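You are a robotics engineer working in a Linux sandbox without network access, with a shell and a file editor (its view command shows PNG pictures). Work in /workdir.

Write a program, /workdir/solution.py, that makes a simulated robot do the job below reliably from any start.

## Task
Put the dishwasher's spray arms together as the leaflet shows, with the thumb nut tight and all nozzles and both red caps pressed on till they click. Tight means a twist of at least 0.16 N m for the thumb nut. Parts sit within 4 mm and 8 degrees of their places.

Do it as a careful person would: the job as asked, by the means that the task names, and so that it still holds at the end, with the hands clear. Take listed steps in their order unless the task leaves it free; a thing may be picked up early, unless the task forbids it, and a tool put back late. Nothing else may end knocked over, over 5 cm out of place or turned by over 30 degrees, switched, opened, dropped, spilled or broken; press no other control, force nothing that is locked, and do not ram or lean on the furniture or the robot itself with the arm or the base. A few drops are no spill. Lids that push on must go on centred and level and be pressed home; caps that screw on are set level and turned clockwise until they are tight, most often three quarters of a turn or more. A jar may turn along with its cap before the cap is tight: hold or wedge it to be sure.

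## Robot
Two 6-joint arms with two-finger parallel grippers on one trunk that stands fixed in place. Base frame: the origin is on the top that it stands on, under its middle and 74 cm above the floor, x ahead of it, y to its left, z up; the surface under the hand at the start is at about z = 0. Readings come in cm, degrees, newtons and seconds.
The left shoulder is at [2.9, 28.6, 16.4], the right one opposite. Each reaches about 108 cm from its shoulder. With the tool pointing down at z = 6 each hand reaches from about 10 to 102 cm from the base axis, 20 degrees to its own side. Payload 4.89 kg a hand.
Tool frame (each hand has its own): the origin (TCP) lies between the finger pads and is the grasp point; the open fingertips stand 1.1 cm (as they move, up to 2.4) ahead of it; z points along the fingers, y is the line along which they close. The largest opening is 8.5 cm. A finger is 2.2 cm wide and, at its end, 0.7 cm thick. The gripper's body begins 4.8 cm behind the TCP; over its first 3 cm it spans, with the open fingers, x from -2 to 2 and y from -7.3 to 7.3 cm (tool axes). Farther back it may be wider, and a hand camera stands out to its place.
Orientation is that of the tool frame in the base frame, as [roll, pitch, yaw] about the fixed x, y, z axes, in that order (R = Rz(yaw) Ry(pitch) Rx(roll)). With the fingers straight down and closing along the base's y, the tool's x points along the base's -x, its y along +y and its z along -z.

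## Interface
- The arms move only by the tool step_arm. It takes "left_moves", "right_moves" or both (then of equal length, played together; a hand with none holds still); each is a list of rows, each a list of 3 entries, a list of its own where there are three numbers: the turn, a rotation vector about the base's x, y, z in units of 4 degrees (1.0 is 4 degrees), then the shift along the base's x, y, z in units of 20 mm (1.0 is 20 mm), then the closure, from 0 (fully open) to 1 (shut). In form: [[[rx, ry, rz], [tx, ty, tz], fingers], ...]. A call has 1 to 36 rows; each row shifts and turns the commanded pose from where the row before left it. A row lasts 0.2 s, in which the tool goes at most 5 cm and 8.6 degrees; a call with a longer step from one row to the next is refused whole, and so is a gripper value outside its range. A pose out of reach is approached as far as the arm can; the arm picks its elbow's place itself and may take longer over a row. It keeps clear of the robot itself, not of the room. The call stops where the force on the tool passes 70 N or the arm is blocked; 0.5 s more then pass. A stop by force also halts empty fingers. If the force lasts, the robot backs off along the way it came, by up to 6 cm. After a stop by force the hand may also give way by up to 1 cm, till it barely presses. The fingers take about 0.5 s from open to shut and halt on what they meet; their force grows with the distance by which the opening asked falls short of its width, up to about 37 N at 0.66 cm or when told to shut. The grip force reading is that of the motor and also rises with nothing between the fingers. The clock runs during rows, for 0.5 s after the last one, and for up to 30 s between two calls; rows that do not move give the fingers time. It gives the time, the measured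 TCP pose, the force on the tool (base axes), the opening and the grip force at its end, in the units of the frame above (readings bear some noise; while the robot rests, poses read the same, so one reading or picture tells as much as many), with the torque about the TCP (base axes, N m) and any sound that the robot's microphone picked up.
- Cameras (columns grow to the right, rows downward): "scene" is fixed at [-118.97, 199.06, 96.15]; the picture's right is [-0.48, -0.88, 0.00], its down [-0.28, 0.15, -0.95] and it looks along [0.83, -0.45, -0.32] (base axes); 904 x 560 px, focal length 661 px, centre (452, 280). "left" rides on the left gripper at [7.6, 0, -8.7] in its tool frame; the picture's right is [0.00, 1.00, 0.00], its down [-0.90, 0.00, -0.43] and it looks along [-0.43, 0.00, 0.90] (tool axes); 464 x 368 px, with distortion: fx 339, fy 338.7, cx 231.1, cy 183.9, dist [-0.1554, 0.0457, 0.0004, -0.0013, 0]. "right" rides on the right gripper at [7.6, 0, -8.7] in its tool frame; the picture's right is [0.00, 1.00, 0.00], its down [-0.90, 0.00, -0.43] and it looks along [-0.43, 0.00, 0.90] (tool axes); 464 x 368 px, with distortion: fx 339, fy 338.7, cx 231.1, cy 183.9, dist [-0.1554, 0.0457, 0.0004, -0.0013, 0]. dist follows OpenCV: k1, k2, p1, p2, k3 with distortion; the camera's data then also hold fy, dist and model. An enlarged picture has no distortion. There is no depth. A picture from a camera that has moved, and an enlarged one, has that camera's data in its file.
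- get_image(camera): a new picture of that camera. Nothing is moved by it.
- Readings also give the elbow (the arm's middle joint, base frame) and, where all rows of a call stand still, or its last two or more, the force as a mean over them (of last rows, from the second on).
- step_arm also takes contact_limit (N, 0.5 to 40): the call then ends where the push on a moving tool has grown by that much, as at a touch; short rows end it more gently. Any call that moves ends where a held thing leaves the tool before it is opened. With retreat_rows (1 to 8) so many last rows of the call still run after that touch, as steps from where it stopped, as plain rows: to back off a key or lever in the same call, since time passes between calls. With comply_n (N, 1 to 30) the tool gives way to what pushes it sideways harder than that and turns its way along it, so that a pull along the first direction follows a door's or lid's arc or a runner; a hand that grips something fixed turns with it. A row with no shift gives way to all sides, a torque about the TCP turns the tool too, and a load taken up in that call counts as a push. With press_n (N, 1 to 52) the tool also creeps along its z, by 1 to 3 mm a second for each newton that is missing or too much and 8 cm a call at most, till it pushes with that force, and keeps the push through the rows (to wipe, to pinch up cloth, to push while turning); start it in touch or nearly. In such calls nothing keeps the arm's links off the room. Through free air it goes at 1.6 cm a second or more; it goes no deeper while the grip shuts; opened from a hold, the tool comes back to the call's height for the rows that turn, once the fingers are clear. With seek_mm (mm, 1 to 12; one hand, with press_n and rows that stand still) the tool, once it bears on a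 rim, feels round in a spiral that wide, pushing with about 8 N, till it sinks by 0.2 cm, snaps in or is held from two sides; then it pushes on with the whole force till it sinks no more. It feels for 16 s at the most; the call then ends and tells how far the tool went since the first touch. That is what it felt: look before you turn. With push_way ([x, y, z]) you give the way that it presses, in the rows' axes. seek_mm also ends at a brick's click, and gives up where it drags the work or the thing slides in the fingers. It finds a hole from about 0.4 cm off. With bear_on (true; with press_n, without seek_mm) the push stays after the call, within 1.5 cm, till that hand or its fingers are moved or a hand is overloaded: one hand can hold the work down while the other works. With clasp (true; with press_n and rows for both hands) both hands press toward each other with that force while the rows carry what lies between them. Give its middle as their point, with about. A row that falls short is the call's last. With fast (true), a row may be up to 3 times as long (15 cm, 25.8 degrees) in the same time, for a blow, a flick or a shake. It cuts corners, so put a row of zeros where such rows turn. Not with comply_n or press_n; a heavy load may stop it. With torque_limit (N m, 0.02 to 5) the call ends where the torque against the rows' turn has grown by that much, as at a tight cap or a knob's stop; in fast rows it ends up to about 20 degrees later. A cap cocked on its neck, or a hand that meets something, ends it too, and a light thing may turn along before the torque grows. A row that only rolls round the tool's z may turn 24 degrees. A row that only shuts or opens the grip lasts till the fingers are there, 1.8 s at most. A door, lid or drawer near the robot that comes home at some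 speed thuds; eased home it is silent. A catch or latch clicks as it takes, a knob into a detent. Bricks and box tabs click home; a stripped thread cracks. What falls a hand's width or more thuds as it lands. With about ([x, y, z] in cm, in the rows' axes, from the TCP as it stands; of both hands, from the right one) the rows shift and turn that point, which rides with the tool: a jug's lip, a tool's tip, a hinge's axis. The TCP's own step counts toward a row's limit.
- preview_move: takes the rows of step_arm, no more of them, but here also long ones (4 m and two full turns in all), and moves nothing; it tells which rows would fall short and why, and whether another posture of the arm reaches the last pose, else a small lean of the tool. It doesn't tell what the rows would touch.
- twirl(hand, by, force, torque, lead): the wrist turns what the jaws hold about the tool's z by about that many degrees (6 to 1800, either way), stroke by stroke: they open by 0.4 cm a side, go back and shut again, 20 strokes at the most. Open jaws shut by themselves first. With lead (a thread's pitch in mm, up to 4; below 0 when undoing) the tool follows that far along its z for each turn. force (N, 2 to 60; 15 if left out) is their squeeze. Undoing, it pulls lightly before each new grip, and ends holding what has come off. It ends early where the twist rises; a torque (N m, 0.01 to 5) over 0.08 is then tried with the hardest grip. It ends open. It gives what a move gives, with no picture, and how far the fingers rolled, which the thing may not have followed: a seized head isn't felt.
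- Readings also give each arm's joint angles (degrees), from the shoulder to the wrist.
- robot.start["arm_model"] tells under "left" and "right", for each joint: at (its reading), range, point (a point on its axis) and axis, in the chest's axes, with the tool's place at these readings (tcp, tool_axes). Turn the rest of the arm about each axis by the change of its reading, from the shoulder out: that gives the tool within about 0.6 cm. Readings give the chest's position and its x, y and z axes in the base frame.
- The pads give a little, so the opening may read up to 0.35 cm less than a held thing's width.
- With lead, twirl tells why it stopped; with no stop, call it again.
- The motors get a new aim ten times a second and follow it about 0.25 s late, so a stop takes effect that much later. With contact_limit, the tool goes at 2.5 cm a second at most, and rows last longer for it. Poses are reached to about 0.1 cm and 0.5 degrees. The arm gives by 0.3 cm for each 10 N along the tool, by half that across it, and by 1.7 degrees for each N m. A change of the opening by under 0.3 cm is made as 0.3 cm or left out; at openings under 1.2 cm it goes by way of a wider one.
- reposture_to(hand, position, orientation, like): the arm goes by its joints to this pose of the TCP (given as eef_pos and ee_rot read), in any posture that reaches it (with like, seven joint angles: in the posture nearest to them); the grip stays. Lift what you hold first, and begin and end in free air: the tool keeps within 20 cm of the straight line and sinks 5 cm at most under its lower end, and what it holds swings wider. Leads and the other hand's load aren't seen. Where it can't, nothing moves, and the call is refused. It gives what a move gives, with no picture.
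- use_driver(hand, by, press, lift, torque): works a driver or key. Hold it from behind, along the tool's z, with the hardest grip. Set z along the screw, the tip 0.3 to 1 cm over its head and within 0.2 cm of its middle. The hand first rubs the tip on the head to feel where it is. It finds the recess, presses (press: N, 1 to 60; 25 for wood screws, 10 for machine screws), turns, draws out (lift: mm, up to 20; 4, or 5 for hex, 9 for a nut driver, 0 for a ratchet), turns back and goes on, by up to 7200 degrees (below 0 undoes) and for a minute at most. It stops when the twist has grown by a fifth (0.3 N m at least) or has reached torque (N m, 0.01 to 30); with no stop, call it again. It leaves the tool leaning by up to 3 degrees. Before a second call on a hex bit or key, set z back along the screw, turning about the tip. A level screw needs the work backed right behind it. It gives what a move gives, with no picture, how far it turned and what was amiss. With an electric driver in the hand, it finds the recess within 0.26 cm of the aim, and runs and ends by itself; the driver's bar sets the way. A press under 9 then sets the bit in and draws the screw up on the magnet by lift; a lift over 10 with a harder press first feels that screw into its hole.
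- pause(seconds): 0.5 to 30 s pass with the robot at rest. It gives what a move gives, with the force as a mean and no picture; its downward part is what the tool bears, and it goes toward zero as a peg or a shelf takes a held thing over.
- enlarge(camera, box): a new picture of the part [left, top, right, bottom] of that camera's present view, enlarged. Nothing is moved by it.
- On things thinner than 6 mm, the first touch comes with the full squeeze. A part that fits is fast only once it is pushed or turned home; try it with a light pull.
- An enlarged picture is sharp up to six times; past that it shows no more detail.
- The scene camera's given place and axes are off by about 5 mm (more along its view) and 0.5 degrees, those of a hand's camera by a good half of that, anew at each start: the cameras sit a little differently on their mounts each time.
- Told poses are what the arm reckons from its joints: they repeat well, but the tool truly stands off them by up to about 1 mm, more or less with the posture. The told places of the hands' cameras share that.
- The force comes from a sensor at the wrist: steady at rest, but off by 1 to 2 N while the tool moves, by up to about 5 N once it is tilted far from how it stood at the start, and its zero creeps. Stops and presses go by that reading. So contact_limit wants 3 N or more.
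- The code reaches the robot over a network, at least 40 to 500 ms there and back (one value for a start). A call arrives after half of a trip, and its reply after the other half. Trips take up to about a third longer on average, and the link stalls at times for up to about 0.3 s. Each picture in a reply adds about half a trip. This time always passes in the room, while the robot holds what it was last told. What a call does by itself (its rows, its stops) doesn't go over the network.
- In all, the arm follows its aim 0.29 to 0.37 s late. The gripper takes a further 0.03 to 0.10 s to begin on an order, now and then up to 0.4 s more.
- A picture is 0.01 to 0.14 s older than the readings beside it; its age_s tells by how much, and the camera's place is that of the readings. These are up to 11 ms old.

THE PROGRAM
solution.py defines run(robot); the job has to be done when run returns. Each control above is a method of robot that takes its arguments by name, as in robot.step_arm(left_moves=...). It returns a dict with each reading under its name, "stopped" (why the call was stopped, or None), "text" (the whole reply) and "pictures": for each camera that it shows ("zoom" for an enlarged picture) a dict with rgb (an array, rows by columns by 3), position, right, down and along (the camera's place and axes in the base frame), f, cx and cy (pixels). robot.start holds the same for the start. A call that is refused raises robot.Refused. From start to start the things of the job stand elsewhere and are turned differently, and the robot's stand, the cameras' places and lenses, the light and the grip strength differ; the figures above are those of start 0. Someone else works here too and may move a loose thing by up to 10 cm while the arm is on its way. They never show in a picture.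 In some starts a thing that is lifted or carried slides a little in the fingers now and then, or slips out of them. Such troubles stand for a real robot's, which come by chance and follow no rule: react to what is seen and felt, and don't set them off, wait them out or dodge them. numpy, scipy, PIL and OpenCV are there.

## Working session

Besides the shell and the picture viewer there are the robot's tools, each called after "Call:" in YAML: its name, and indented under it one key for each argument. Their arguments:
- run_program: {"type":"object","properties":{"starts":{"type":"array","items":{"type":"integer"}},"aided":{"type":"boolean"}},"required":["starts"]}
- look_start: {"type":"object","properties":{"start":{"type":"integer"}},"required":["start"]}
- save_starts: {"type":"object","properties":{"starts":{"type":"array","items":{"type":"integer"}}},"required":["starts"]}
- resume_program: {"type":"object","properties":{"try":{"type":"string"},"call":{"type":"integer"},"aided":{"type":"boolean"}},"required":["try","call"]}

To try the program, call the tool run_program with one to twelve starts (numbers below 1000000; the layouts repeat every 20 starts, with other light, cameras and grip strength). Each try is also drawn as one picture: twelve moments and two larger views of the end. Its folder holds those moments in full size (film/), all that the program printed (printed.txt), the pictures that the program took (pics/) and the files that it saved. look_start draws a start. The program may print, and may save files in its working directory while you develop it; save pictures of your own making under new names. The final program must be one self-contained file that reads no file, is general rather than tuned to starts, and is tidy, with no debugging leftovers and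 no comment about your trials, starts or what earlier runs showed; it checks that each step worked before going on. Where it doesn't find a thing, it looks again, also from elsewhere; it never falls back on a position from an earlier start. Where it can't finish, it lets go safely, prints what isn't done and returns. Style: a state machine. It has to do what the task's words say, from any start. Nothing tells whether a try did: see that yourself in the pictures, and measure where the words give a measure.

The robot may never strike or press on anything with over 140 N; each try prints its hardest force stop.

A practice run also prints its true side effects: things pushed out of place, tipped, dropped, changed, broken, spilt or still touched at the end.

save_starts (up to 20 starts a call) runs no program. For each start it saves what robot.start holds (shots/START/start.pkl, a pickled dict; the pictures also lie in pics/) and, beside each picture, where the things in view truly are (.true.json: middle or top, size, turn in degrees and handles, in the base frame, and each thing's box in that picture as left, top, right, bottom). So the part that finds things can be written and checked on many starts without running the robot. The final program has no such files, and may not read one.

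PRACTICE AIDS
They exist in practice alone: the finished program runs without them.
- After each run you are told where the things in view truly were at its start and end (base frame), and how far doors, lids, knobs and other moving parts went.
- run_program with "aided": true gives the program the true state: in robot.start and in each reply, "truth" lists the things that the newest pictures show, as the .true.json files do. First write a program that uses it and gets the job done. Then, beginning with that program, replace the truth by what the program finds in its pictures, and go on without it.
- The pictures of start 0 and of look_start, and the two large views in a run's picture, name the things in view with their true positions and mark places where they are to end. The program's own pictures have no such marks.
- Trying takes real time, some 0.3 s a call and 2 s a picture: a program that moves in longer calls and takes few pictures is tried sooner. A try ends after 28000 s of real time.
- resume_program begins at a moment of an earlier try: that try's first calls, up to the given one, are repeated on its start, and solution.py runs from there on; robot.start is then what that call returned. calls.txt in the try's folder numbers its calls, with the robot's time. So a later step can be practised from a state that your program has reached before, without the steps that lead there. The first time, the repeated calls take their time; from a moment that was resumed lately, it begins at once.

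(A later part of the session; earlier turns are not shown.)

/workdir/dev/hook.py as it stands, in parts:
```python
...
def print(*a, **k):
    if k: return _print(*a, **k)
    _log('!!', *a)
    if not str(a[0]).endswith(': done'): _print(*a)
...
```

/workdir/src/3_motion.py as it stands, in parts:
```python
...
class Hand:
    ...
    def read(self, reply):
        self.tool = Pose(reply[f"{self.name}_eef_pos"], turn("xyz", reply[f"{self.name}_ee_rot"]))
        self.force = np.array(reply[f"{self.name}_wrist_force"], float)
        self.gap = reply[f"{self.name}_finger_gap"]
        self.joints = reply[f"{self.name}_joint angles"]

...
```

Call:
run_program:
  starts: [44,45,46,47]
  aided: true

```text
start 44: the program ran to its end; ended at 821 s after 427 calls; force stops 0; side effects: none; picture: runs/016_start44/film.png
truly, at the start (base frame, cm): filter screen middle [40.3, 40.3, 1.1], turned -93.0 degrees; bearing ring middle [29.4, 43.3, 0.9], turned -93.0 degrees; wash arm middle [32.7, 28.7, 1.7], turned -3.0 degrees; rinse arm middle [32.5, -26.5, 1.7], turned -90.0 degrees; thumb nut middle [42.5, -38.0, 1.2], turned 0.0 degrees; flushing cap middle [22.4, 44.2, 1.1], turned -3.0 degrees; flushing cap middle [22.1, 37.2, 1.1], turned -3.0 degrees; wash arm leaflet middle [59.5, 0.0, 13.3], turned -90.0 degrees; left wash arm tray middle [33.1, 36.1, 0.7], turned -93.0 degrees; right wash arm tray middle [32.5, -34.5, 0.7], turned -90.0 degrees
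truly, at the end (base frame, cm): wash arm middle [25.3, 8.2, 5.3], turned -178.0 degrees; rinse arm middle [25.3, 8.2, 7.1], turned -176.0 degrees; rinse nozzle middle [25.9, -0.5, 8.4], turned -40.0 degrees; rinse nozzle middle [26.3, -4.3, 9.0], turned -40.0 degrees; rinse nozzle middle [25.6, 3.2, 8.4], turned -41.0 degrees; red staff t-shirt middle [13.8, -63.7, 4.4], its own corners (two of the hem, then the upper outer ends) [[12.9, -54.3, 0.5], [15.7, -64.7, 0.2], [0.8, -55.6, 1.2], [19.7, -56.7, 0.1]], the middle of its top edge [10.5, -74.8, 0.5], 12% lying open; left wash arm tray middle [33.1, 36.1, 0.7], turned -93.0 degrees; right wash arm tray middle [32.5, -34.5, 0.7], turned -90.0 degrees
nozzle: it is not in its place
nozzle: it is nowhere to be seen
Not done: nozzle

start 45: the program ran to its end; ended at 821 s after 430 calls; force stops 0; side effects: none; picture: runs/016_start45/film.png
truly, at the start (base frame, cm): spindle foot middle [28.1, -4.8, 4.6], turned 101.0 degrees; filter screen middle [47.9, 39.2, 1.1], turned -78.0 degrees; wash arm middle [43.5, 26.0, 1.7], turned 12.0 degrees; rinse arm middle [37.5, -31.5, 1.7], turned -90.0 degrees; thumb nut middle [47.5, -43.0, 1.2], turned 0.0 degrees; wash arm leaflet middle [64.5, -5.0, 13.3], turned -90.0 degrees; right wash arm tray middle [37.5, -39.5, 0.7], turned -90.0 degrees; left wash arm tray middle [42.0, 33.3, 0.7], turned -78.0 degrees
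truly, at the end (base frame, cm): spindle foot middle [28.2, -4.8, 4.6], turned 97.0 degrees; filter screen middle [28.2, -4.9, 1.9], turned -84.0 degrees; bearing ring middle [28.2, -4.8, 3.5], turned -90.0 degrees; wash arm middle [28.2, -4.8, 5.3], turned -179.0 degrees; rinse arm middle [28.1, -4.9, 7.1], turned -178.0 degrees; rinse nozzle middle [28.4, -13.7, 8.4], turned -43.0 degrees; rinse nozzle middle [28.5, -17.5, 8.4], turned -44.0 degrees; rinse nozzle middle [28.3, -9.9, 8.4], turned 92.0 degrees; flushing cap middle [16.0, -4.9, 6.5], turned 148.0 degrees; flushing cap middle [40.4, -4.7, 6.5], turned -165.0 degrees; right wash arm tray middle [37.5, -39.5, 0.7], turned -90.0 degrees; left wash arm tray middle [42.0, 33.4, 0.7], turned -78.0 degrees; red staff t-shirt middle [18.8, -68.7, 4.4], its own corners (two of the hem, then the upper outer ends) [[17.9, -59.3, 0.5], [20.7, -69.7, 0.2], [5.8, -60.6, 1.2], [24.7, -61.7, 0.1]], the middle of its top edge [15.5, -79.8, 0.5], 12% lying open
filter screen: it slipped out of the fingers
nozzle: it needed another push
The spray arms are together.

start 46: the program ran to its end; ended at 649 s after 388 calls; force stops 0; side effects: none; picture: runs/016_start46/film.png
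truly, at the start (base frame, cm): spindle foot middle [29.9, 0.7, 4.6], turned 5.0 degrees; filter screen middle [46.4, 40.4, 1.1], turned -93.0 degrees; bearing ring middle [35.5, 43.4, 0.9], turned -93.0 degrees; wash arm middle [38.7, 28.8, 1.7], turned -3.0 degrees; rinse arm middle [37.5, -26.5, 1.7], turned -90.0 degrees; thumb nut middle [47.5, -38.0, 1.2], turned 0.0 degrees; rinse nozzle middle [27.0, -34.0, 1.3], turned 0.0 degrees; rinse nozzle middle [27.0, -41.5, 1.3], turned 0.0 degrees; rinse nozzle middle [33.2, -34.0, 1.3], turned 0.0 degrees; rinse nozzle middle [33.2, -41.5, 1.3], turned 0.0 degrees; rinse nozzle middle [39.4, -34.0, 1.3], turned 0.0 degrees; rinse nozzle middle [39.4, -41.5, 1.3], turned 0.0 degrees; flushing cap middle [28.6, 44.3, 1.1], turned -3.0 degrees; flushing cap middle [28.2, 37.3, 1.1], turned -3.0 degrees; wash arm leaflet middle [64.5, 0.0, 13.3], turned -90.0 degrees; right wash arm tray middle [37.5, -34.5, 0.7], turned -90.0 degrees
truly, at the end (base frame, cm): spindle foot middle [29.9, 0.7, 4.6], turned 0.0 degrees; filter screen middle [30.0, 0.7, 1.9], turned -97.0 degrees; bearing ring middle [29.9, 0.7, 3.5], turned -99.0 degrees; wash arm middle [29.9, 0.7, 5.3], turned 6.0 degrees; rinse arm middle [29.9, 0.7, 7.1], turned 7.0 degrees; thumb nut middle [29.9, 0.7, 8.3], turned 2.0 degrees; rinse nozzle middle [27.0, -34.0, 1.3], turned 0.0 degrees; rinse nozzle middle [27.0, -41.5, 1.3], turned 0.0 degrees; rinse nozzle middle [33.2, -34.0, 1.3], turned 0.0 degrees; rinse nozzle middle [31.4, -11.7, 8.6], turned 98.0 degrees; rinse nozzle middle [30.9, -8.0, 8.4], turned 97.0 degrees; rinse nozzle middle [30.5, -4.2, 8.4], turned 97.0 degrees; flushing cap middle [17.8, -0.5, 6.5], turned 138.0 degrees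; flushing cap middle [42.0, 1.9, 6.5], turned -42.0 degrees; left wash arm tray middle [39.1, 36.2, 0.7], turned -93.0 degrees; right wash arm tray middle [37.5, -34.5, 0.7], turned -90.0 degrees
nozzle: it needed another push
nozzle: it needed another push
nozzle: it needed another push
nozzle: it needed another push
nozzle: it needed another push
nozzle: it needed another push
nozzle: it needed another push
nozzle: it needed another push
nozzle: it needed another push
Not done: nozzle, nozzle, nozzle, nozzle

start 47: the program ran to its end; ended at 821 s after 360 calls; force stops 0; side effects: none; picture: runs/016_start47/film.png
truly, at the start (base frame, cm): spindle foot middle [36.7, 2.0, 4.6], turned 40.0 degrees; filter screen middle [47.1, 36.4, 1.1], turned -92.0 degrees; wash arm middle [39.6, 24.7, 1.7], turned -2.0 degrees; rinse arm middle [37.5, -31.5, 1.7], turned -90.0 degrees; thumb nut middle [47.5, -43.0, 1.2], turned 0.0 degrees; wash arm leaflet middle [64.5, -5.0, 13.3], turned -90.0 degrees; left wash arm tray middle [39.9, 32.2, 0.7], turned -92.0 degrees; right wash arm tray middle [37.5, -39.5, 0.7], turned -90.0 degrees
truly, at the end (base frame, cm): wash arm middle [36.6, 2.0, 5.3], turned 6.0 degrees; rinse nozzle middle [27.0, -39.0, 1.3], turned 0.0 degrees; rinse nozzle middle [27.0, -46.5, 1.3], turned 0.0 degrees; rinse nozzle middle [33.2, -39.0, 1.3], turned 0.0 degrees; red staff t-shirt middle [18.8, -68.7, 4.4], its own corners (two of the hem, then the upper outer ends) [[17.9, -59.3, 0.5], [20.7, -69.7, 0.2], [5.8, -60.6, 1.2], [24.7, -61.7, 0.1]], the middle of its top edge [15.5, -79.8, 0.5], 12% lying open; right wash arm tray middle [37.5, -39.5, 0.7], turned -90.0 degrees; left wash arm tray middle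 [39.9, 32.2, 0.7], turned -92.0 degrees
wash arm: it is not where it was
nozzle: it needed another push
nozzle: it is not in its place
nozzle: it is nowhere to be seen
Not done: nozzle, nozzle, nozzle, nozzle
```

```bash
cd /workdir; for s in 44 45 46 47; do tail -2 runs/016_start$s/calls.txt; done; grep -n -A200 "== TIGHTEN" runs/016_start45/log.txt | cut -c1-230 | head -130
```

```text
426 820.7 s step_arm
427 821.0 s get_image
429 816.5 s step_arm
430 820.5 s step_arm
387 645.3 s step_arm
388 649.2 s step_arm
359 820.0 s step_arm
360 820.5 s get_image
160:== TIGHTEN thumb nut right call 122 t 215.9 cpu 15
161-  #123 217.9  r [28.34 -4.79 13.05] [ 0.  -0.1 -0.1] F[ 1.2 -0.2  1.4] g4.39  
162-  #124 219.8  r [28.19 -4.8  11.09] [ 0.  -0.1 -0.1] F[ 0.5 -0.2  1. ] g4.39 {'contact_limit': 8} 
163-  #125 283.4 twirl r [28.14 -4.83 10.66] [-109.8   -0.5    0.4] F[ 0.5 -0.1  0.5] g4.39 {'hand': 'right', 'by': 1800, 'force': 20, 'torque': 0.24, 'lead': 1.25} ['fingers rolled: 1010.0', 'strokes: 7']
164-  #126 284.4  r [28.14 -4.83 10.66] [-109.8   -0.5    0.4] F[ 0.2 -0.1  0.5] g4.39  
165-== CHECK thumb nut right call 126 t 284.4 cpu 15
166-  #127 286.1  r [29.1  -2.41 13.66] [-109.8   -0.1    0. ] F[ 0.2 -0.2  0.6] g4.39  
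167-    fit [128] assembly [28.15 -4.84  0.  ] yaw -0.9 tilt 0.0 moved [ 0.07 -0.04  0.  ] m 0.64 err [ 0.05 -0.04 -0.05] tilt 0
168-    fit [128] thumb nut [28.15 -4.84  7.9 ] yaw -0.9 tilt 0.0 moved [-0.    0.    0.04] m 0.83 err [ 0.05 -0.04 -0.05] tilt 0
169:== TIGHTEN thumb nut right call 128 t 286.1 cpu 15
170-  #129 290.8  r [28.06 -4.76 12.8 ] [-0.2  0.3 -0.1] F[ 0.7 -0.1  0.4] g4.39  
171-  #130 292.9  r [28.08 -4.78 10.79] [-0.2  0.3 -0.1] F[0.4 0.2 0.8] g4.39 {'contact_limit': 8} 
172-  #131 356.7 twirl r [28.16 -4.85 10.35] [-109.7    0.2   -0.7] F[ 0.6 -0.1  1.4] g4.49 {'hand': 'right', 'by': 1800, 'force': 20, 'torque': 0.24, 'lead': 1.25} ['fingers rolled: 1010.0', 'strokes: 7']
173-  #132 357.8  r [28.16 -4.85 10.35] [-109.7    0.2   -0.7] F[ 0.5 -0.2  1.4] g4.49  
174-== CHECK thumb nut right call 132 t 357.8 cpu 15
175-  #133 359.5  r [29.01 -2.49 13.68] [-109.7   -0.2    0.3] F[ 0.9 -0.3  1.2] g4.49  
176-    fit [134] assembly [28.13 -4.85  0.  ] yaw -0.9 tilt 0.0 moved [ 0.05 -0.01  0.  ] m 0.66 err [ 0.03 -0.05 -0.05] tilt 0
177-    fit [134] thumb nut [28.13 -4.85  7.55] yaw -0.9 tilt 0.0 moved [0. 0. 0.] m 0.90 err [ 0.03 -0.05 -0.  ] tilt 0
178:== TIGHTEN thumb nut right call 134 t 359.5 cpu 15
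179-  #135 364.1  r [28.15 -4.87 12.44] [-0.2  0.   0.3] F[0.5 0.3 1. ] g4.49  
180-  #136 366.2  r [28.15 -4.88 10.48] [-0.2  0.   0.3] F[ 0.8 -0.2  1.3] g4.49 {'contact_limit': 8} 
181-  #137 390.8 twirl r [28.11 -4.9  10.4 ] [33.8  0.1  0.3] F[ 0.9 -0.2  0.5] g4.52 {'hand': 'right', 'by': 1800, 'force': 20, 'torque': 0.24, 'lead': 1.25} ['fingers rolled: 130.0', 'strokes: 4', 'stopped: the twist at the wris
182-  #138 391.9  r [28.11 -4.9  10.4 ] [33.8  0.1  0.3] F[ 0.7 -0.2  0.9] g4.52  
183-== CHECK thumb nut right call 138 t 391.9 cpu 15
184-  #139 393.6  r [26.06 -6.22 13.68] [33.8 -0.1 -0.1] F[1.2 0.3 0.7] g4.52  
185-    fit [140] assembly [28.18 -4.86  0.  ] yaw -3.8 tilt 0.0 moved [-0.02 -0.    0.  ] m 0.65 err [ 0.08 -0.06 -0.05] tilt 0
186-    fit [140] thumb nut [28.18 -4.86  7.48] yaw -3.8 tilt 0.0 moved [-0. -0. -0.] m 0.75 err [ 0.08 -0.06 -0.07] tilt 0
187-!! thumb nut: done
188-== TURN_ARMS red cap left call 140 t 393.6 cpu 16
189-  #142 397.2  r [28.12 -4.81 12.55] [86.3  0.1  0. ] F[ 1.1 -0.1  1.1] g6.73  
190-    fit [143] assembly [28.16 -4.85  0.  ] yaw -3.8 tilt 0.0 moved [-0.02  0.01 -0.  ] m 0.72 err [ 0.06 -0.05 -0.05] tilt 0
191-  #144 399.0  r [28.11 -4.84 11.54] [86.2  0.1  0. ] F[ 0.8 -0.1  1.3] g6.73  
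192-  #145 401.8  r [28.12 -4.83  8.05] [86.2  0.1  0. ] F[ 0.7 -0.1  1.1] g6.73 {'contact_limit': 8} 
193-  #146 403.7  r [28.13 -4.84  8.08] [86.2  0.   0. ] F[1.  0.  0.7] g5.21  
194-  #147 407.2  r [28.11 -4.83  8.08] [ 0.1  0.  -0.1] F[ 0.2 -0.2  1.4] g5.21 {'torque_limit': 1.0} 
195-  #148 408.5  r [28.11 -4.83  8.08] [ 0.1  0.  -0.1] F[0.7 0.  1.3] g6.60  
196-  #149 410.1  r [28.12 -4.8  12.55] [ 0.1  0.  -0.1] F[0.9 0.3 0.5] g6.60  
197-    fit [150] assembly [28.14 -4.87  0.  ] yaw -89.8 tilt 0.0 moved [-0.02 -0.02  0.  ] m 0.69 err [ 0.04 -0.07 -0.05] tilt 0
198-== HOLD_ARM red cap left call 150 t 410.1 cpu 16
199-  #152 414.8  r [ 28.15 -14.17  11.21] [90.1  0.1  0.2] F[1.  0.3 1.4] g4.12  
200-    fit [153] assembly [28.15 -4.83  0.  ] yaw -90.1 tilt 0.0 moved [0.01 0.03 0.  ] m 0.68 err [ 0.05 -0.03 -0.05] tilt 0
201-  #154 416.6  r [ 28.13 -14.18  10.54] [90.  -0.2 -0. ] F[ 1.2 -0.4  1. ] g4.12  
202-  #155 419.5  r [ 28.16 -14.17   6.68] [90.  -0.2 -0. ] F[ 0.6 -0.7  1.2] g4.12 {'contact_limit': 6} 
203-  #156 420.7  r [ 28.17 -14.17   6.68] [90.  -0.1 -0. ] F[ 1.4 -0.5  1.2] g2.57  
204-== PICK red cap left call 156 t 420.7 cpu 16
205-  #158 423.7  l [31.11 31.55  7.07] [-0.1  0.   0.2] F[0.4 0.3 0.1] g3.60  
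206-    fit [159] red cap [31.18 31.63  0.38] yaw 0.0 tilt 0.0 moved [ 0.02  0.   -0.02] m 0.82 err [0.08 0.03 0.01] tilt 0
207-  #160 425.4  l [31.18 31.61  6.25] [-0.1  0.   0.2] F[0.1 0.  0.4] g3.60  
208-  #161 428.2  l [31.2  31.61  2.97] [-0.1  0.   0.2] F[ 0.   0.2 -0.1] g3.60 {'contact_limit': 8} 
209-  #162 429.4  l [31.2  31.61  2.97] [-0.1  0.   0.2] F[0.  0.1 0.2] g2.05  
210-  #163 431.7  l [31.18 31.6  13.99] [-0.1  0.   0.2] F[ 0.   0.4 -0.6] g2.05  
211-== PRESS_ON red cap left call 163 t 431.7 cpu 16
212-  #165 435.9  l [28.17  5.33 11.7 ] [-89.9  -0.1  -0. ] F[0.2 0.3 0. ] g2.05  
213-    fit [166] assembly [28.12 -4.85  0.  ] yaw -89.7 tilt 0.0 moved [ 0.06 -0.02  0.  ] m 0.74 err [ 0.02 -0.05 -0.05] tilt 0
214-    fit [167] red cap [28.18  5.36  9.13] yaw -89.8 tilt 0.2 moved [-0.    0.    0.01] m 0.90 err [ 0.08 -0.04 -0.05] tilt 0
215-    fit [167] red cap [28.18  5.36  9.12] yaw -89.8 tilt 0.3 moved [-0.    0.18  0.26] m 0.90 err [ 0.08 -0.04 -0.05] tilt 0
216-    fit [167] red cap [28.18  5.35  9.12] yaw -89.8 tilt 0.3 moved [0.01 0.32 0.5 ] m 0.90 err [ 0.08 -0.04 -0.06] tilt 0
217-    fit [167] red cap [28.19  5.57  8.31] yaw -89.8 tilt 2.2 moved [-0.03 -0.05 -0.  ] m 0.25 err [ 0.09  0.2  -0.87] tilt 0
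218-  #168 438.7  l [28.04  7.35 10.27] [-89.9  -0.1  -0. ] F[0.7 0.1 0. ] g2.01  
219-  #169 440.8  l [28.05  7.3   8.31] [-89.9  -0.1  -0. ] F[ 0.1  0.6 -0.2] g2.01 {'contact_limit': 4} ['stopped in row 6 (left hand): the force on the tool changed by as much as was asked; the commanded pose now li']
220-  #170 441.9  l [28.08  7.32  8.23] [-90.4   0.3   0.4] F[0.1 0.5 4.1] g2.01 r [ 28.17 -14.15   6.73] [90.  0.  0.] F[ 0.1 -0.4  4.9] g2.57  
221-  #171 443.1  l [28.12  7.31  8.21] [-90.4   0.3   0.4] F[-0.9  1.1  7.8] g2.01 r [ 28.18 -14.15   6.73] [90.1  0.   0. ] F[-0.8 -1.3 10.1] g2.57  
222-  #172 444.2  l [28.11  7.33  8.21] [-90.4   0.2   0.5] F[-1.3  1.3 12.4] g2.01 r [ 28.21 -14.15   6.72] [90.2 -0.1  0. ] F[-1.6 -2.1 15.7] g2.57  
223-  #173 445.3  l [28.07  7.35  8.09] [-90.4   0.2   0.4] F[-1.6  1.2 14.4] g2.01 r [ 28.22 -14.15   6.74] [90.2  0.   0. ] F[-2.2 -2.9 17.8] g2.57  ['heard: snap']
224-  #174 446.6  l [28.04  7.34  8.14] [-90.4   0.1   0.2] F[ 0.6 -1.6  0.4] g2.01 r [ 28.16 -14.16   6.72] [90.1 -0.2 -0.1] F[1.  1.  0.6] g2.57  
225-  #175 447.9  l [28.05  7.34  8.14] [-90.4   0.2   0.2] F[0.4 0.4 0. ] g3.20  
226-== CHECK red cap left call 175 t 447.9 cpu 17
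227-  #176 449.6  l [28.07  9.91 11.22] [-90.4   0.2   0.2] F[-0.1  0.3  0.3] g3.20  
228-    fit [177] assembly [28.24 -4.9   0.  ] yaw -89.4 tilt 0.0 moved [ 0.07 -0.    0.  ] m 0.53 err [ 0.14 -0.1  -0.05] tilt 0
229-    fit [177] red cap [28.11  7.33  5.68] yaw 90.6 tilt 0.0 moved [0.   0.01 0.  ] m 0.79 err [ 0.11 -0.07 -0.09] tilt 0
230-!! red cap: done
231-== TURN_ARMS red cap left call 177 t 449.6 cpu 17
232-  #178 454.5  l [34.98 42.08 24.  ] [-0.2  0.1  0.2] F[-0.3  0.2 -0.4] g3.20  
233-  #179 455.8  r [ 28.14 -14.16   6.7 ] [90.1 -0.2  0. ] F[ 1.1 -0.2  0.9] g3.63  
234-  #181 460.1  r [28.24 -4.92 12.54] [-179.1   -0.4    0. ] F[ 1.  -0.1  1.3] g6.63  
235-    fit [182] assembly [28.11 -4.86  0.  ] yaw -89.9 tilt 0.0 moved [ 0.02 -0.03  0.  ] m 0.71 err [ 0.01 -0.06 -0.05] tilt 0
236-  #183 462.0  r [28.07 -4.91 11.54] [-179.9    0.2    0.1] F[ 0.9 -0.6  0.9] g6.63  
237-  #184 464.6  r [28.13 -4.83  8.09] [-179.9    0.1   -0. ] F[0.9 0.1 1.3] g6.63 {'contact_limit': 8} 
238-  #185 466.6  r [28.12 -4.84  8.12] [-179.8    0.1   -0. ] F[ 0.6 -0.3  4. ] g5.21  
239-  #186 472.5  r [28.14 -4.92  8.1 ] [-0.8 -0.1 -0.1] F[ 0.9 -0.4  4.6] g5.21 {'torque_limit': 1.0} 
240-  #187 473.8  r [28.14 -4.9   7.99] [-0.9  0.  -0.1] F[1.3 0.4 1.4] g6.60  
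241-  #188 475.3  r [28.15 -4.9  12.53] [-0.8  0.  -0.1] F[ 0.6 -0.7  0.6] g6.60  
242-    fit [189] assembly [28.19 -4.85  0.  ] yaw 89.2 tilt 0.0 moved [0.   0.01 0.  ] m 0.70 err [ 0.09 -0.05 -0.05] tilt 0
243-== HOLD_ARM red cap left call 189 t 475.3 cpu 18
244-  #191 480.0  r [ 28.   -14.12  11.17] [89.  -0.3  0. ] F[ 0.4 -0.4  1.8] g4.12  
245-    fit [192] assembly [28.18 -4.87  0.  ] yaw 89.2 tilt 0.0 moved [-0.   -0.02  0.  ] m 0.68 err [ 0.08 -0.07 -0.05] tilt 0
246-  #193 481.9  r [ 28.04 -14.17  10.52] [89.  -0.3 -0.1] F[ 0.5 -0.2  1.1] g4.12  
247-  #194 484.7  r [ 28.06 -14.15   6.73] [89.3  0.  -0.2] F[ 0.5 -0.2  0.7] g4.12 {'contact_limit': 6} 
248-  #195 486.1  r [ 28.07 -14.15   6.74] [89.3  0.  -0.2] F[ 0.8 -0.2  1.1] g2.57  
249-== PICK red cap left call 195 t 486.1 cpu 18
250-  #196 preview left hand would fall short: row 3 (row 3: the arm would meet the robot's body; short by 0.9 cm and 0.0 degrees; no clear posture reaches the last pose
251-  #198 489.0  l [30.15 38.45  7.18] [-0.2 12.   0. ] F[-0.3  0.7  0.7] g3.60  
252-    fit [199] red cap [29.71 38.5   0.38] yaw 0.0 tilt 0.0 moved [-0.02 -0.02 -0.02] m 0.89 err [0.01 0.   0.01] tilt 0
253-  #200 490.8  l [30.11 38.53  6.36] [-0.2 11.9  0. ] F[-0.9  1.   0.6] g3.60  
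254-  #201 493.4  l [30.13 38.52  3.22] [-0.2 11.9  0. ] F[-0.5  0.7  0.6] g3.60 {'contact_limit': 8} 
255-  #202 494.6  l [30.13 38.52  3.22] [-0.2 11.9  0. ] F[-0.3  0.7  0.8] g2.05  
256-  #203 497.0  l [30.14 38.49 13.98] [-0.2 11.9  0. ] F[-0.4  0.9 -0.4] g2.05  
257-== PRESS_ON red cap left call 203 t 497.0 cpu 18
258-  #205 500.8  l [30.12  9.02 12.02] [44.1 12.   0. ] F[-0.2  0.9  0.5] g2.05  
259-    fit [206] assembly [28.2  -4.92  0.  ] yaw 89.4 tilt 0.0 moved [0.06 0.03 0.  ] m 0.78 err [ 0.1  -0.12 -0.05] tilt 0
260-    fit [207] red cap [29.83  8.75  9.13] yaw 44.3 tilt 0.1 moved [ 0.01  0.   -0.05] m 0.94 err [ 0.03 -0.05 -0.04] tilt 0
261-    fit [207] red cap [29.83  8.75  9.13] yaw 44.3 tilt 0.1 moved [-0.06 -0.05  0.19] m 0.94 err [ 0.03 -0.05 -0.05] tilt 0
262-    fit [207] red cap [29.91  8.82  8.78] yaw 44.3 tilt 0.8 moved [-0.04 -0.03  0.1 ] m 0.60 err [ 0.12  0.03 -0.39] tilt 0
263-    fit [207] red cap [29.92  8.83  8.75] yaw 44.3 tilt 0.8 moved [-0.12 -0.09  0.37] m 0.59 err [ 0.13  0.03 -0.42] tilt 0
264-  #208 503.7  l [28.7   7.57 10.51] [44.1 12.   0. ] F[-0.4  0.9  0.9] g2.05  
265-  #209 505.9  l [28.71  7.59  8.71] [44.1 12.   0. ] F[-0.4  0.9  1.2] g2.05 {'contact_limit': 4} ['stopped in row 6 (left hand): the force on the tool changed by as much as was asked; the commanded pose now li']
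266-  #210 507.0  l [28.67  7.55  8.67] [44.6 12.  -0. ] F[-0.6  2.9  4.6] g2.05 r [ 28.08 -14.15   6.78] [89.4  0.1 -0.1] F[0.6 0.2 4.5] g2.57  
267-  #211 508.1  l [28.64  7.55  8.66] [44.6 11.9 -0. ] F[-0.8  4.8  8.5] g2.05 r [ 28.09 -14.15   6.78] [89.5  0.1 -0.1] F[-0.8 -1.   9.2] g2.57  
268-  #212 509.1  l [28.68  7.57  8.61] [44.6 12.1 -0. ] F[-3.2  3.5 13. ] g2.05 r [ 28.07 -14.16   6.81] [89.4  0.3 -0.1] F[-2.3 -0.8 13.2] g2.57  
269-  #213 510.2  l [28.67  7.59  8.51] [44.6 12.  -0. ] F[-3.3  6.7 15.7] g2.05 r [ 28.08 -14.16   6.79] [89.4  0.1 -0.1] F[-2.6 -2.5 17.4] g2.57  ['heard: snap']
270-  #214 511.5  l [28.58  7.58  8.6 ] [44.6 11.9  0.1] F[ 0.3  2.9 -1.2] g2.05 r [ 28.06 -14.2    6.76] [89.5 -0.1 -0.1] F[ 0.4 -2.   0.7] g2.57  
271-  #215 512.9  l [28.58  7.54  8.61] [44.6 11.9  0.1] F[-0.3  1.   0.1] g3.23  
272-== CHECK red cap left call 215 t 512.9 cpu 19
273-  #216 514.6  l [26.48  5.49 11.34] [44.7  0.2  0. ] F[ 0.6  1.2 -0.5] g3.23  
274-    fit [217] assembly [28.19 -5.01  0.  ] yaw 89.3 tilt 0.0 moved [ 0.02 -0.02  0.  ] m 0.73 err [ 0.09 -0.21 -0.05] tilt 0
275-    fit [217] red cap [28.29  7.26  5.77] yaw 89.3 tilt 0.0 moved [ 0.    0.01 -0.03] m 0.91 err [-0.01 -0.04 -0.01] tilt 0
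276-!! red cap: done
277-== TURN_ARMS nozzle right call 217 t 514.6 cpu 19
278-  #218 516.5  r [ 28.07 -14.17   6.77] [89.4  0.  -0.1] F[ 1.  -0.2  0.6] g3.70  
279-  #219 521.0  r [ 34.97 -41.98  24.  ] [0.  0.  0.1] F[0.3 0.2 0.9] g3.70  
280-  #221 523.9  l [28.2  -5.03 12.54] [-0.7 -0.4  0. ] F[-0.2  1.4 -0.1] g6.63  
281-    fit [222] assembly [28.2  -4.91  0.  ] yaw 92.9 tilt 0.0 moved [ 0.02 -0.04  0.  ] m 0.65 err [ 0.1  -0.11 -0.05] tilt 0
282-  #223 525.7  l [28.16 -4.9  11.57] [3.  0.  0.3] F[-0.3  0.6  0. ] g6.63  
283-  #224 528.4  l [28.19 -4.89  8.08] [ 3.   0.  -0.2] F[-0.3  1.3 -0.1] g6.63 {'contact_limit': 8} 
284-  #225 530.3  l [28.17 -4.88  8.12] [ 3.   0.1 -0.1] F[-0.4  0.9 -0.3] g5.21  
285-  #226 533.9  l [28.22 -4.84  8.12] [-86.3   0.3  -0.2] F[-2.1  4.  -0.6] g5.21 {'torque_limit': 1.0} 
286-  #227 535.1  l [28.23 -4.9   8.06] [-86.4   0.1  -0.1] F[-0.1  0.8 -0.4] g6.60  
287-  #228 536.6  l [28.21 -4.9  12.57] [-86.3   0.1  -0.1] F[ 0.1  1.2 -0.9] g6.60  
288-    fit [229] assembly [28.19 -4.87  0.  ] yaw 5.8 tilt 0.0 moved [-0.02 -0.03  0.  ] m 0.69 err [ 0.09 -0.07 -0.05] tilt 0
289-== HOLD_ARM nozzle right call 229 t 536.6 cpu 19
```

View /workdir/runs/016_start45/film.png

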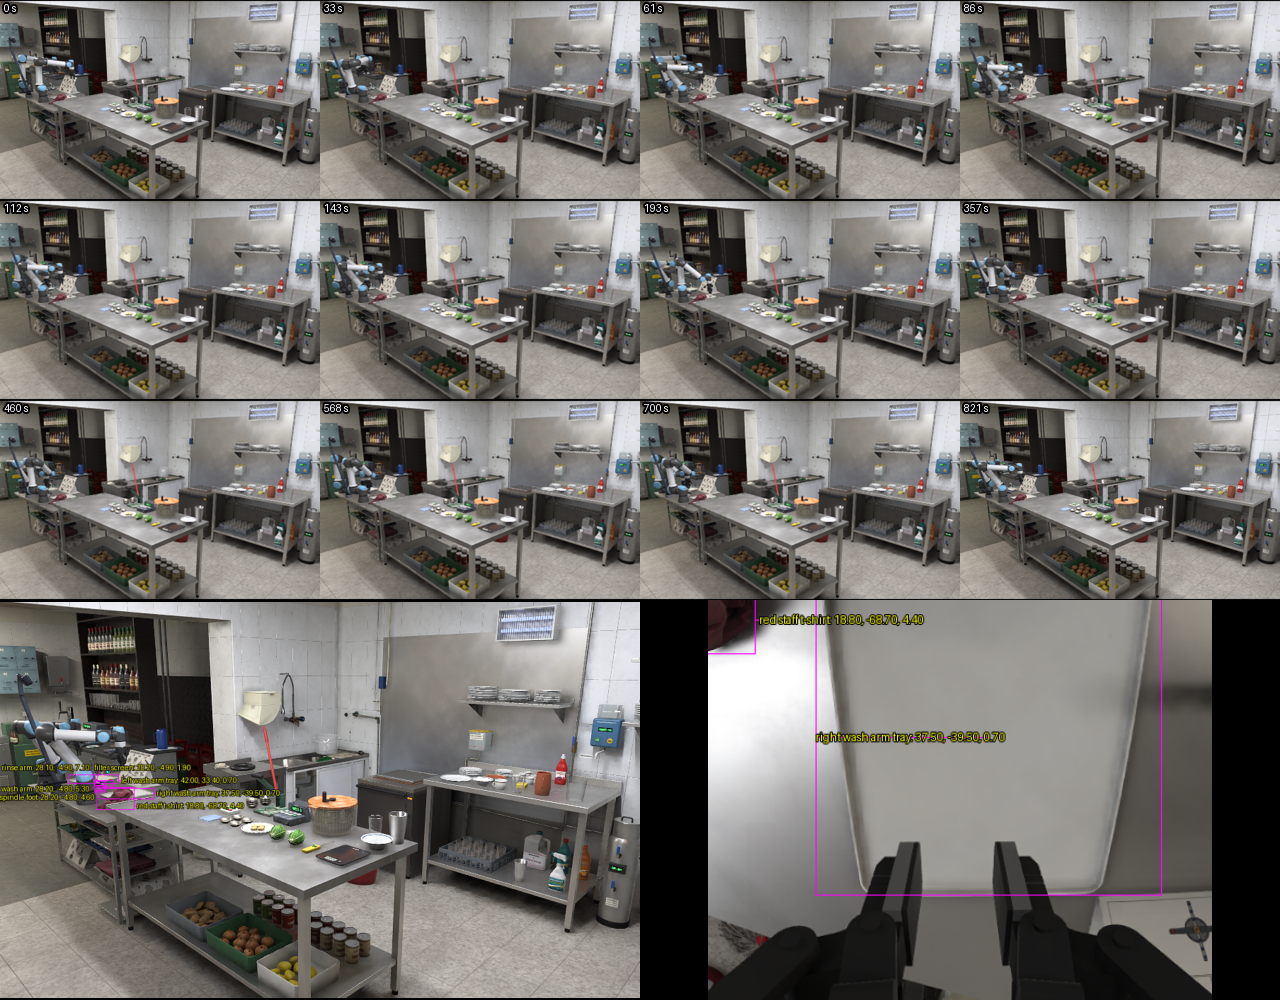

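```bash
cd /workdir; for s in 44 45 47; do echo; tail -7 runs/016_start$s/log.txt | cut -c1-200; done; echo; grep -n -B32 -A3 "nozzle: it is not in its place" runs/016_start44/log.txt | cut -c1-230 | grep -v "fit.* nozzle.*m 0.[0-5]"
```

```text
  #420 812.0  r [ 55.15 -44.28  32.79] [ 0.2 25.4  0.1] F[-1.4  0.8 -1.7] g2.65  
  #422 814.6  l [55.3  37.95 32.94] [ 0.  25.5  0.2] F[0.9 0.  1.6] g2.61  
  #424 817.5  r [ 33.13 -58.23  32.79] [ 0.2 25.3  0.1] F[-0.8  1.6 -2.6] g2.65  
  #426 820.7  l [31.27 53.88 32.96] [ 0.1 25.7  0.1] F[ 0.7 -0.3  1.7] g2.61  
!! nozzle: it is nowhere to be seen
== FINISH nozzle right call 427 t 820.7 cpu 26
!! Not done: nozzle

    fit [427] nozzle [ 28.54 -17.51   7.49] yaw -88.7 tilt 0.0 moved [-0.01 -0.02 -0.02] m 0.88 err [-0.06 -0.01  0.04] tilt 0
!! nozzle: done
== FINISH nozzle right call 427 t 811.4 cpu 26
  #428 815.2  r [ 34.97 -42.06  24.07] [-0.3  0.1 -0.3] F[ 0.4 -0.6  0.7] g2.64  
  #429 816.5  l [27.86  5.65  8.22] [-88.1   0.5   0.1] F[-0.1  1.4 -0.5] g2.64  
  #430 820.5  l [34.95 41.85 24.1 ] [-0.4  0.5 -0.2] F[-0.3  1.3 -0.7] g2.64  
!! The spray arms are together.

  #355 812.9  r [ 33.24 -58.15  32.78] [ 0.1 25.5 -0. ] F[-0.9  0.1 -1.3] g2.99  
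    sight 356 nozzle [([33.1, -38.9], 0.61), ([26.9, -38.9], 0.56), ([26.9, -46.4], 0.51)]
  #357 816.1  l [55.48 37.92 32.94] [ 0.  25.9  0. ] F[ 0.5 -0.8  0.4] g2.58  
  #359 820.0  l [31.43 53.85 32.95] [ 0.  25.8 -0.1] F[ 1.5 -0.2 -0.1] g2.58  
!! nozzle: it is nowhere to be seen
== FINISH nozzle right call 360 t 820.0 cpu 24
!! Not done: nozzle, nozzle, nozzle, nozzle

463-  #377 742.5  r [ 22.87 -41.46   6.44] [ 0.4 21.7  0.2] F[-0.6  1.  -1.3] g3.04  
464-  #378 745.1  r [ 22.91 -41.46   3.33] [ 0.2 22.1 -0.2] F[-0.4  0.8 -0.9] g3.04 {'contact_limit': 8} 
465-  #379 746.4  r [ 22.91 -41.45   3.33] [ 0.2 22.1 -0.2] F[-0.6  0.8 -1.1] g1.48  
466-  #380 748.8  r [ 22.9  -41.45  14.03] [ 0.2 22.1 -0.2] F[-0.9  1.4 -1.7] g1.48  
467-== PRESS_ON nozzle right call 380 t 748.8 cpu 24
468-  #382 753.0  r [28.19 -5.77 13.79] [-40.3  21.9  -0.3] F[-1.6  0.9 -1.4] g1.48  
469-    fit [383] assembly [25.42  8.2   0.  ] yaw -175.7 tilt 0.0 moved [ 0.06  0.01 -0.  ] m 0.57 err [ 0.22  0.   -0.05] tilt 0
470-    fit [384] nozzle [27.58 -5.22 10.76] yaw -40.5 tilt 0.1 moved [ 0.01 -0.01 -0.06] m 0.95 err [ 0.08  0.08 -0.09] tilt 0
471-    fit [384] nozzle [27.58 -5.22 10.74] yaw -40.5 tilt 0.1 moved [-0.03  0.03  0.16] m 0.95 err [ 0.08  0.08 -0.11] tilt 0
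472-    fit [384] nozzle [27.59 -5.22 10.71] yaw -40.5 tilt 0.0 moved [-0.06  0.06  0.39] m 0.95 err [ 0.09  0.08 -0.14] tilt 0
473-    fit [384] nozzle [27.59 -5.23 10.68] yaw -40.5 tilt 0.1 moved [-0.1   0.1   0.66] m 0.95 err [ 0.09  0.07 -0.17] tilt 0
474-  #385 756.0  r [27.01 -4.87 12.36] [-40.7  22.3  -0.4] F[-1.9  0.5 -1.2] g1.48  
475-  #386 757.9  r [27.01 -4.84 11.06] [-40.7  22.3  -0.4] F[-0.2  1.3 -1.4] g1.48 {'contact_limit': 4} ['stopped in row 6 (right hand): the force on the tool changed by as much as was asked; the commanded pose now l']
476-  #387 759.0  l [24.47 18.82  8.18] [-85.6   0.2   0. ] F[-0.2 -0.9  2.6] g1.52 r [27.01 -4.83 11.06] [-40.2  21.9  -0.3] F[-1.5  0.3  1.5] g1.48  
477-  #388 760.2  l [24.49 18.82  8.2 ] [-85.7   0.3   0.1] F[-1.  -0.8  6.4] g1.52 r [26.99 -4.83 11.02] [-40.2  21.8  -0.3] F[-1.3 -2.4  6.7] g1.48  
478-  #389 761.3  l [24.49 18.82  8.21] [-85.7   0.4   0. ] F[-2.7 -0.2 12. ] g1.52 r [27.02 -4.85 11.  ] [-40.2  22.   -0.3] F[-3.3 -1.1 10.3] g1.48  
479-  #390 762.4  l [24.51 18.83  8.23] [-85.7   0.4   0. ] F[-3.4  0.1 15.6] g1.52 r [27.   -4.85 10.97] [-40.2  22.   -0.4] F[-3.3 -3.9 15.3] g1.48  
480-  #391 763.6  l [24.51 18.84  8.22] [-85.7   0.3  -0. ] F[-5.3  1.4 20.5] g1.52 r [27.03 -4.85 10.92] [-40.2  22.2  -0.3] F[-4.9 -2.  18.4] g1.48  
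481-  #392 764.7  l [24.5  18.83  8.25] [-85.6   0.2   0.2] F[-4.6 -0.3 23.7] g1.52 r [27.09 -4.84 10.82] [-40.1  22.2  -0.3] F[-5.1 -2.4 22.2] g1.52  
482-  #393 765.8  l [24.54 18.82  8.18] [-85.7   0.2   0.2] F[-5.9  2.5 26.6] g1.52 r [27.04 -4.85 10.79] [-40.2  22.2  -0.3] F[-4.7 -2.3 24.1] g1.52  
483-  #394 766.9  l [24.52 18.78  8.13] [-85.7   0.    0.2] F[-5.5  0.2 26.5] g1.52 r [27.05 -4.83 10.67] [-40.1  22.2  -0.4] F[-4.6 -6.  27.2] g1.52  
484-  #395 768.0  l [24.51 18.75  8.08] [-85.6   0.    0.3] F[-5.6  0.1 26.7] g1.52 r [27.11 -4.88 10.49] [-40.2  22.2  -0.5] F[-5.1 -5.9 28.4] g1.52  
485-  #396 769.2  l [24.53 18.74  8.03] [-85.6  -0.1   0.2] F[-6.6 -2.  26.8] g1.52 r [27.09 -4.89 10.34] [-40.2  22.3  -0.6] F[-6.2 -6.4 29.7] g1.52  
486-  #397 770.3  l [24.54 18.74  7.98] [-85.7  -0.1   0.2] F[-6.8 -1.7 26.9] g1.52 r [27.1  -4.92 10.19] [-40.2  22.3  -0.6] F[-6.6 -5.7 30.1] g1.52  
487-  #398 771.4  l [24.52 18.72  7.92] [-85.6   0.    0.3] F[-5.9  1.5 27. ] g1.52 r [27.09 -4.92 10.04] [-40.2  22.3  -0.6] F[-6.1 -5.8 29.9] g1.48  
488-  #399 772.5  l [24.53 18.73  7.92] [-85.6   0.    0.3] F[-5.6  1.6 26.8] g1.52 r [27.07 -4.94  9.81] [-40.1  22.1  -0.5] F[-5.7 -7.4 28.6] g1.48  
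489-  #400 775.0  l [24.43 18.82  8.1 ] [-85.6   0.4   0.1] F[ 1.2 -2.2 -2.6] g1.52 r [26.94 -4.86  9.86] [-40.2  21.7  -0.3] F[-1.4 -0.2 -4.2] g1.48  
490-  #401 776.3  r [26.96 -4.87  9.92] [-40.   21.8   0.2] F[-2.2  0.8 -1.6] g2.65  
491-== CHECK nozzle right call 401 t 776.3 cpu 25
492-  #402 778.5  r [24.41 -2.63 12.95] [-40.1  -0.1   0.2] F[-0.4 -0.4 -0.3] g2.65  
493-    fit [403] assembly [25.43  8.16  0.  ] yaw -177.1 tilt 0.0 moved [ 0.19 -0.    0.  ] m 0.57 err [ 0.13 -0.04 -0.05] tilt 0
495:!! nozzle: it is not in its place
496-== FIND_PART nozzle right call 403 t 778.5 cpu 25
497-  #404 781.2  l [24.48 18.81  8.18] [-85.6   0.6   0.1] F[ 1.1 -0.9 -1.1] g2.61  
498-  #405 785.4  l [35.06 42.07 24.  ] [ 0.1  0.4 -0. ] F[ 0.7 -0.5 -1. ] g2.61  
```

```bash
cd /workdir; cat > dev/press.py <<'E'
import sys,re,glob
for run in sorted(sum([glob.glob(a) for a in sys.argv[1:]],[])):
    L=open(run+'/log.txt').read().split('\n'); print(run)
    blocks=[]; 
    for l in L:
        if l.startswith('=='): blocks.append([l])
        elif blocks: blocks[-1].append(l)
    for b,nx in zip(blocks,blocks[1:]+[['']]):
        if b[0].split()[1] in('PRESS_ON','PUSH_HOME'):
            h='l' if ' left ' in b[0] else 'r'; out=[]; lean=None
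            for l in b:
                m=re.findall(r'([lr]) \[([^]]*)\] \[([^]]*)\] F\[([^]]*)\]',l)
                if len(m)==2:
                    d={x[0]:x for x in m}; o='r' if h=='l' else 'l'
                    lean=float(d[h][2].split()[1])
                    out.append('%.2f:%.0f/%.0f%s'%(float(d[h][1].split()[2]),float(d[h][3].split()[2]),float(d[o][3].split()[2]),'*' if 'snap' in l else ''))
            f=[l for l in nx if 'fit' in l and 'assembly' not in l]
            print(' ',' '.join(b[0].split()[1:3]),b[0].split('call ')[1].split()[0],'lean',lean and round(lean),' '.join(out[:1]+['..']+out[:-1][-4:]),'|',re.sub(r'yaw.*moved \[[^]]*\]','',f[-1].strip())[4:] if f else '',[l[3:] for l in b+nx if l.startswith('!!') and not l.endswith('done')] or '')
E
python dev/press.py 'runs/016*'
```

```text
runs/016_start44
  PRESS_ON red 150 lean 22 8.67:5/6 .. 8.61:9/8 8.58:11/15 8.53:17/18 8.42:20/23* | [165] red cap [25.04 20.37  5.76]  m 0.92 err [-0.06 -0.03 -0.01] tilt 0 
  PRESS_ON red 192 lean 22 8.64:5/7 .. 8.64:5/7 8.59:8/10 8.56:13/14 8.46:16/19* | [206] red cap [25.06 20.33  5.76]  m 0.89 err [-0.04 -0.07 -0.02] tilt 0 
  PRESS_ON nozzle 231 lean 0 10.67:4/-0 .. 10.65:14/3 10.50:14/4 10.39:17/5 10.14:14/7* | [247] nozzle [25.66  3.27  7.51]  m 0.88 err [ 0.06  0.17 -0.04] tilt 0 
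  PRESS_ON nozzle 254 lean 0 10.71:3/2 .. 10.52:18/14 10.47:20/14 10.39:23/15 10.09:19/16* | [272] nozzle [26.1  -0.48  7.45]  m 0.82 err [-0.    0.12 -0.1 ] tilt 0 
  PRESS_ON nozzle 280 lean 12 10.86:2/3 .. 10.50:30/27 10.36:30/27 10.21:30/27 9.63:20/21* | [301] nozzle [26.38 -4.24  7.33]  m 0.57 err [-0.02  0.16  0.18] tilt 0 
  PRESS_ON nozzle 327 lean 12 10.90:1/0 .. 10.76:16/8 10.71:20/8 10.68:22/9 10.28:18/10* | [345] nozzle [25.74  3.23  7.46]  m 0.88 err [ 0.14  0.03 -0.09] tilt 0 
  PRESS_ON nozzle 354 lean 21 10.96:2/1 .. 10.80:12/9 10.71:15/12 10.52:13/13 10.33:16/12* | [371] nozzle [26.06 -0.51  7.5 ]  m 0.88 err [ 0.06  0.09 -0.05] tilt 0 
  PRESS_ON nozzle 380 lean 22 11.06:2/3 .. 10.34:30/27 10.19:30/27 10.04:30/27 9.81:29/27 | [403] nozzle [26.06 -4.32  7.02]  m 0.15 err [-0.24  0.08 -0.43] tilt 1 ['nozzle: it is not in its place']
runs/016_start45
  PRESS_ON red 163 lean 0 8.23:4/5 .. 8.23:4/5 8.21:8/10 8.21:12/16 8.09:14/18* | [177] red cap [28.11  7.33  5.68]  m 0.79 err [ 0.11 -0.07 -0.09] tilt 0 
  PRESS_ON red 203 lean 12 8.67:5/4 .. 8.67:5/4 8.66:8/9 8.61:13/13 8.51:16/17* | [217] red cap [28.29  7.26  5.77]  m 0.91 err [-0.01 -0.04 -0.01] tilt 0 
  PRESS_ON nozzle 242 lean 0 10.75:4/-0 .. 10.70:25/9 10.54:27/10 10.41:26/11 10.10:24/10* | [261] nozzle [28.56 -9.84  7.42]  m 0.90 err [-0.04  0.06 -0.13] tilt 0 
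  PRESS_ON nozzle 268 lean 0 10.77:4/0 .. 10.70:22/14 10.67:25/16 10.59:27/19 10.10:21/17* | [286] nozzle [ 28.98 -13.6    7.55]  m 0.48 err [ 0.08 -0.    0.  ] tilt 8 
  PRESS_ON nozzle 293 lean 0 10.68:3/3 .. 10.56:19/17 10.50:22/22 10.31:23/24 10.05:20/22* | [311] nozzle [ 29.39 -17.34   7.28]  m 0.91 err [-0.01  0.06 -0.17] tilt 0 
  PRESS_ON nozzle 336 lean 0.0 10.79:3/0 .. 10.14:30/11 9.86:30/11 9.76:30/11 9.53:29/10 | [359] nozzle [28.27 -9.89  7.85]  m 0.85 err [ 0.07  0.01 -0.  ] tilt 2 
  PUSH_HOME nozzle 359 lean 0.0 11.91:6/2 .. 11.86:19/5 11.84:22/7 11.83:28/10 11.52:25/9* | [374] nozzle [28.29 -9.88  7.45]  m 0.87 err [-0.01  0.02 -0.1 ] tilt 2 ['nozzle: it needed another push']
  PRESS_ON nozzle 382 lean 12 10.89:3/0 .. 10.73:30/18 10.57:31/20 10.13:24/19 9.92:23/14* | [402] nozzle [ 28.39 -13.71   7.53]  m 0.90 err [-0.01 -0.01 -0.02] tilt 1 
  PRESS_ON nozzle 410 lean 12 10.76:3/3 .. 10.65:15/13 10.44:15/15 10.40:16/16 10.12:17/16* | [427] nozzle [ 28.54 -17.51   7.49]  m 0.88 err [-0.06 -0.01  0.04] tilt 0 
runs/016_start46
  PRESS_ON red 148 lean 12 8.58:3/3 .. 8.56:11/14 8.52:15/17 8.47:21/23 8.42:24/30* | [164] red cap [29.9  12.84  5.77]  m 0.85 err [-0.   -0.06 -0.01] tilt 0 
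  PRESS_ON red 190 lean 12 8.63:2/5 .. 8.53:11/14 8.47:17/18 8.47:20/24 8.37:24/28* | [206] red cap [29.55 12.83  5.77]  m 0.85 err [-0.05 -0.07 -0.  ] tilt 0 
  PRESS_ON nozzle 231 lean 0.0 10.68:2/1 .. 10.49:16/6 10.44:19/8 10.18:16/8 10.04:18/8* | [249] nozzle [30.5  -4.33  7.49]  m 0.84 err [ 0.   -0.03 -0.06] tilt 0 
  PRESS_ON nozzle 256 lean -0.0 10.72:2/1 .. 10.53:16/13 10.43:18/14 10.25:18/14 10.07:18/14* | [274] nozzle [30.99 -8.08  7.4 ]  m 0.85 err [-0.01  0.02 -0.05] tilt 0 
  PRESS_ON nozzle 281 lean 0 10.72:2/3 .. 9.89:29/28 9.65:29/29 9.62:31/28 9.36:30/29 | [305] nozzle [ 31.4  -11.75   7.46]  m 0.56 err [-0.   -0.05 -0.09] tilt 9 
  PUSH_HOME nozzle 305 lean 0.0 11.61:2/2 .. 11.41:28/28 11.40:30/29 11.21:32/29 11.11:34/29 | [323] nozzle [ 31.41 -11.75   7.05]  m 0.40 err [0.01 0.05 0.  ] tilt 9 ['nozzle: it needed another push']
  PUSH_HOME nozzle 323 lean 0.0 11.25:-0/0 .. | [331] nozzle [ 31.44 -11.75   7.  ]  m 0.51 err [ 0.04  0.05 -0.05] tilt 7 ['nozzle: it needed another push']
  PUSH_HOME nozzle 331 lean 0.0 11.29:-0/-0 .. | [339] nozzle [ 31.43 -11.78   7.  ]  m 0.59 err [ 0.03  0.02 -0.05] tilt 6 ['nozzle: it needed another push']
  PUSH_HOME nozzle 339 lean 0.0 11.27:0/0 .. | [347] nozzle [ 31.41 -11.75   6.94]  m 0.62 err [ 0.01  0.05 -0.11] tilt 6 ['nozzle: it needed another push']
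  PUSH_HOME nozzle 347 lean 0.0 11.23:-1/-0 .. | [355] nozzle [ 31.44 -11.74   6.93]  m 0.63 err [ 0.04  0.06 -0.12] tilt 5 ['nozzle: it needed another push']
  PUSH_HOME nozzle 355 lean 0 11.19:-0/-0 .. | [363] nozzle [ 31.43 -11.74   6.88]  m 0.66 err [ 0.03  0.06 -0.17] tilt 4 ['nozzle: it needed another push']
  PUSH_HOME nozzle 363 lean 0 11.16:0/-0 .. | [371] nozzle [ 31.43 -11.74   6.87]  m 0.73 err [ 0.03  0.06 -0.08] tilt 4 ['nozzle: it needed another push']
  PUSH_HOME nozzle 371 lean 0 11.13:0/-0 .. | [379] nozzle [ 31.42 -11.76   6.86]  m 0.77 err [ 0.02  0.04 -0.09] tilt 3 ['nozzle: it needed another push']
  PUSH_HOME nozzle 379 lean 0 11.27:-0/-0 .. |  ['nozzle: it needed another push', 'Not done: nozzle, nozzle, nozzle, nozzle']
runs/016_start47
  PRESS_ON red 160 lean 12 8.65:4/4 .. 8.62:11/11 8.58:16/16 8.57:19/21 8.43:22/24* | [176] red cap [36.53 14.07  5.8 ]  m 0.86 err [-0.07 -0.03  0.13] tilt 0 
  PRESS_ON red 202 lean 12 8.71:5/5 .. 8.71:5/5 8.69:8/8 8.65:14/14 8.58:16/18* | [216] red cap [36.56 14.13  5.79]  m 0.83 err [-0.04  0.03  0.01] tilt 0 
  PRESS_ON nozzle 241 lean 0 10.84:2/2 .. 10.62:17/8 10.57:20/8 10.56:22/9 10.21:16/10* | [259] nozzle [37.27 -3.    7.49]  m 0.85 err [-0.03  0.1  -0.06] tilt 0 
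  PRESS_ON nozzle 266 lean 0 10.78:3/3 .. 10.72:16/12 10.68:19/14 10.46:18/15 10.13:16/15* | [283] nozzle [37.74 -6.61  7.38]  m 0.72 err [-0.06  0.19 -0.17] tilt 1 
  PRESS_ON nozzle 290 lean 0 10.98:1/4 .. 9.82:30/28 9.65:31/28 9.59:32/28 9.37:31/28 | [316] nozzle [ 38.21 -10.37   7.43]  m 0.51 err [ 0.01 -0.07  0.08] tilt 19 
  PUSH_HOME nozzle 316 lean 0 11.39:3/3 .. 11.33:27/24 11.29:32/27 11.25:34/28 11.08:35/28 | [334] nozzle [ 38.3  -10.32   7.09]  m 0.28 err [-0.1   0.08  0.14] tilt 19 ['nozzle: it needed another push', 'nozzle: it is not in its place']
```

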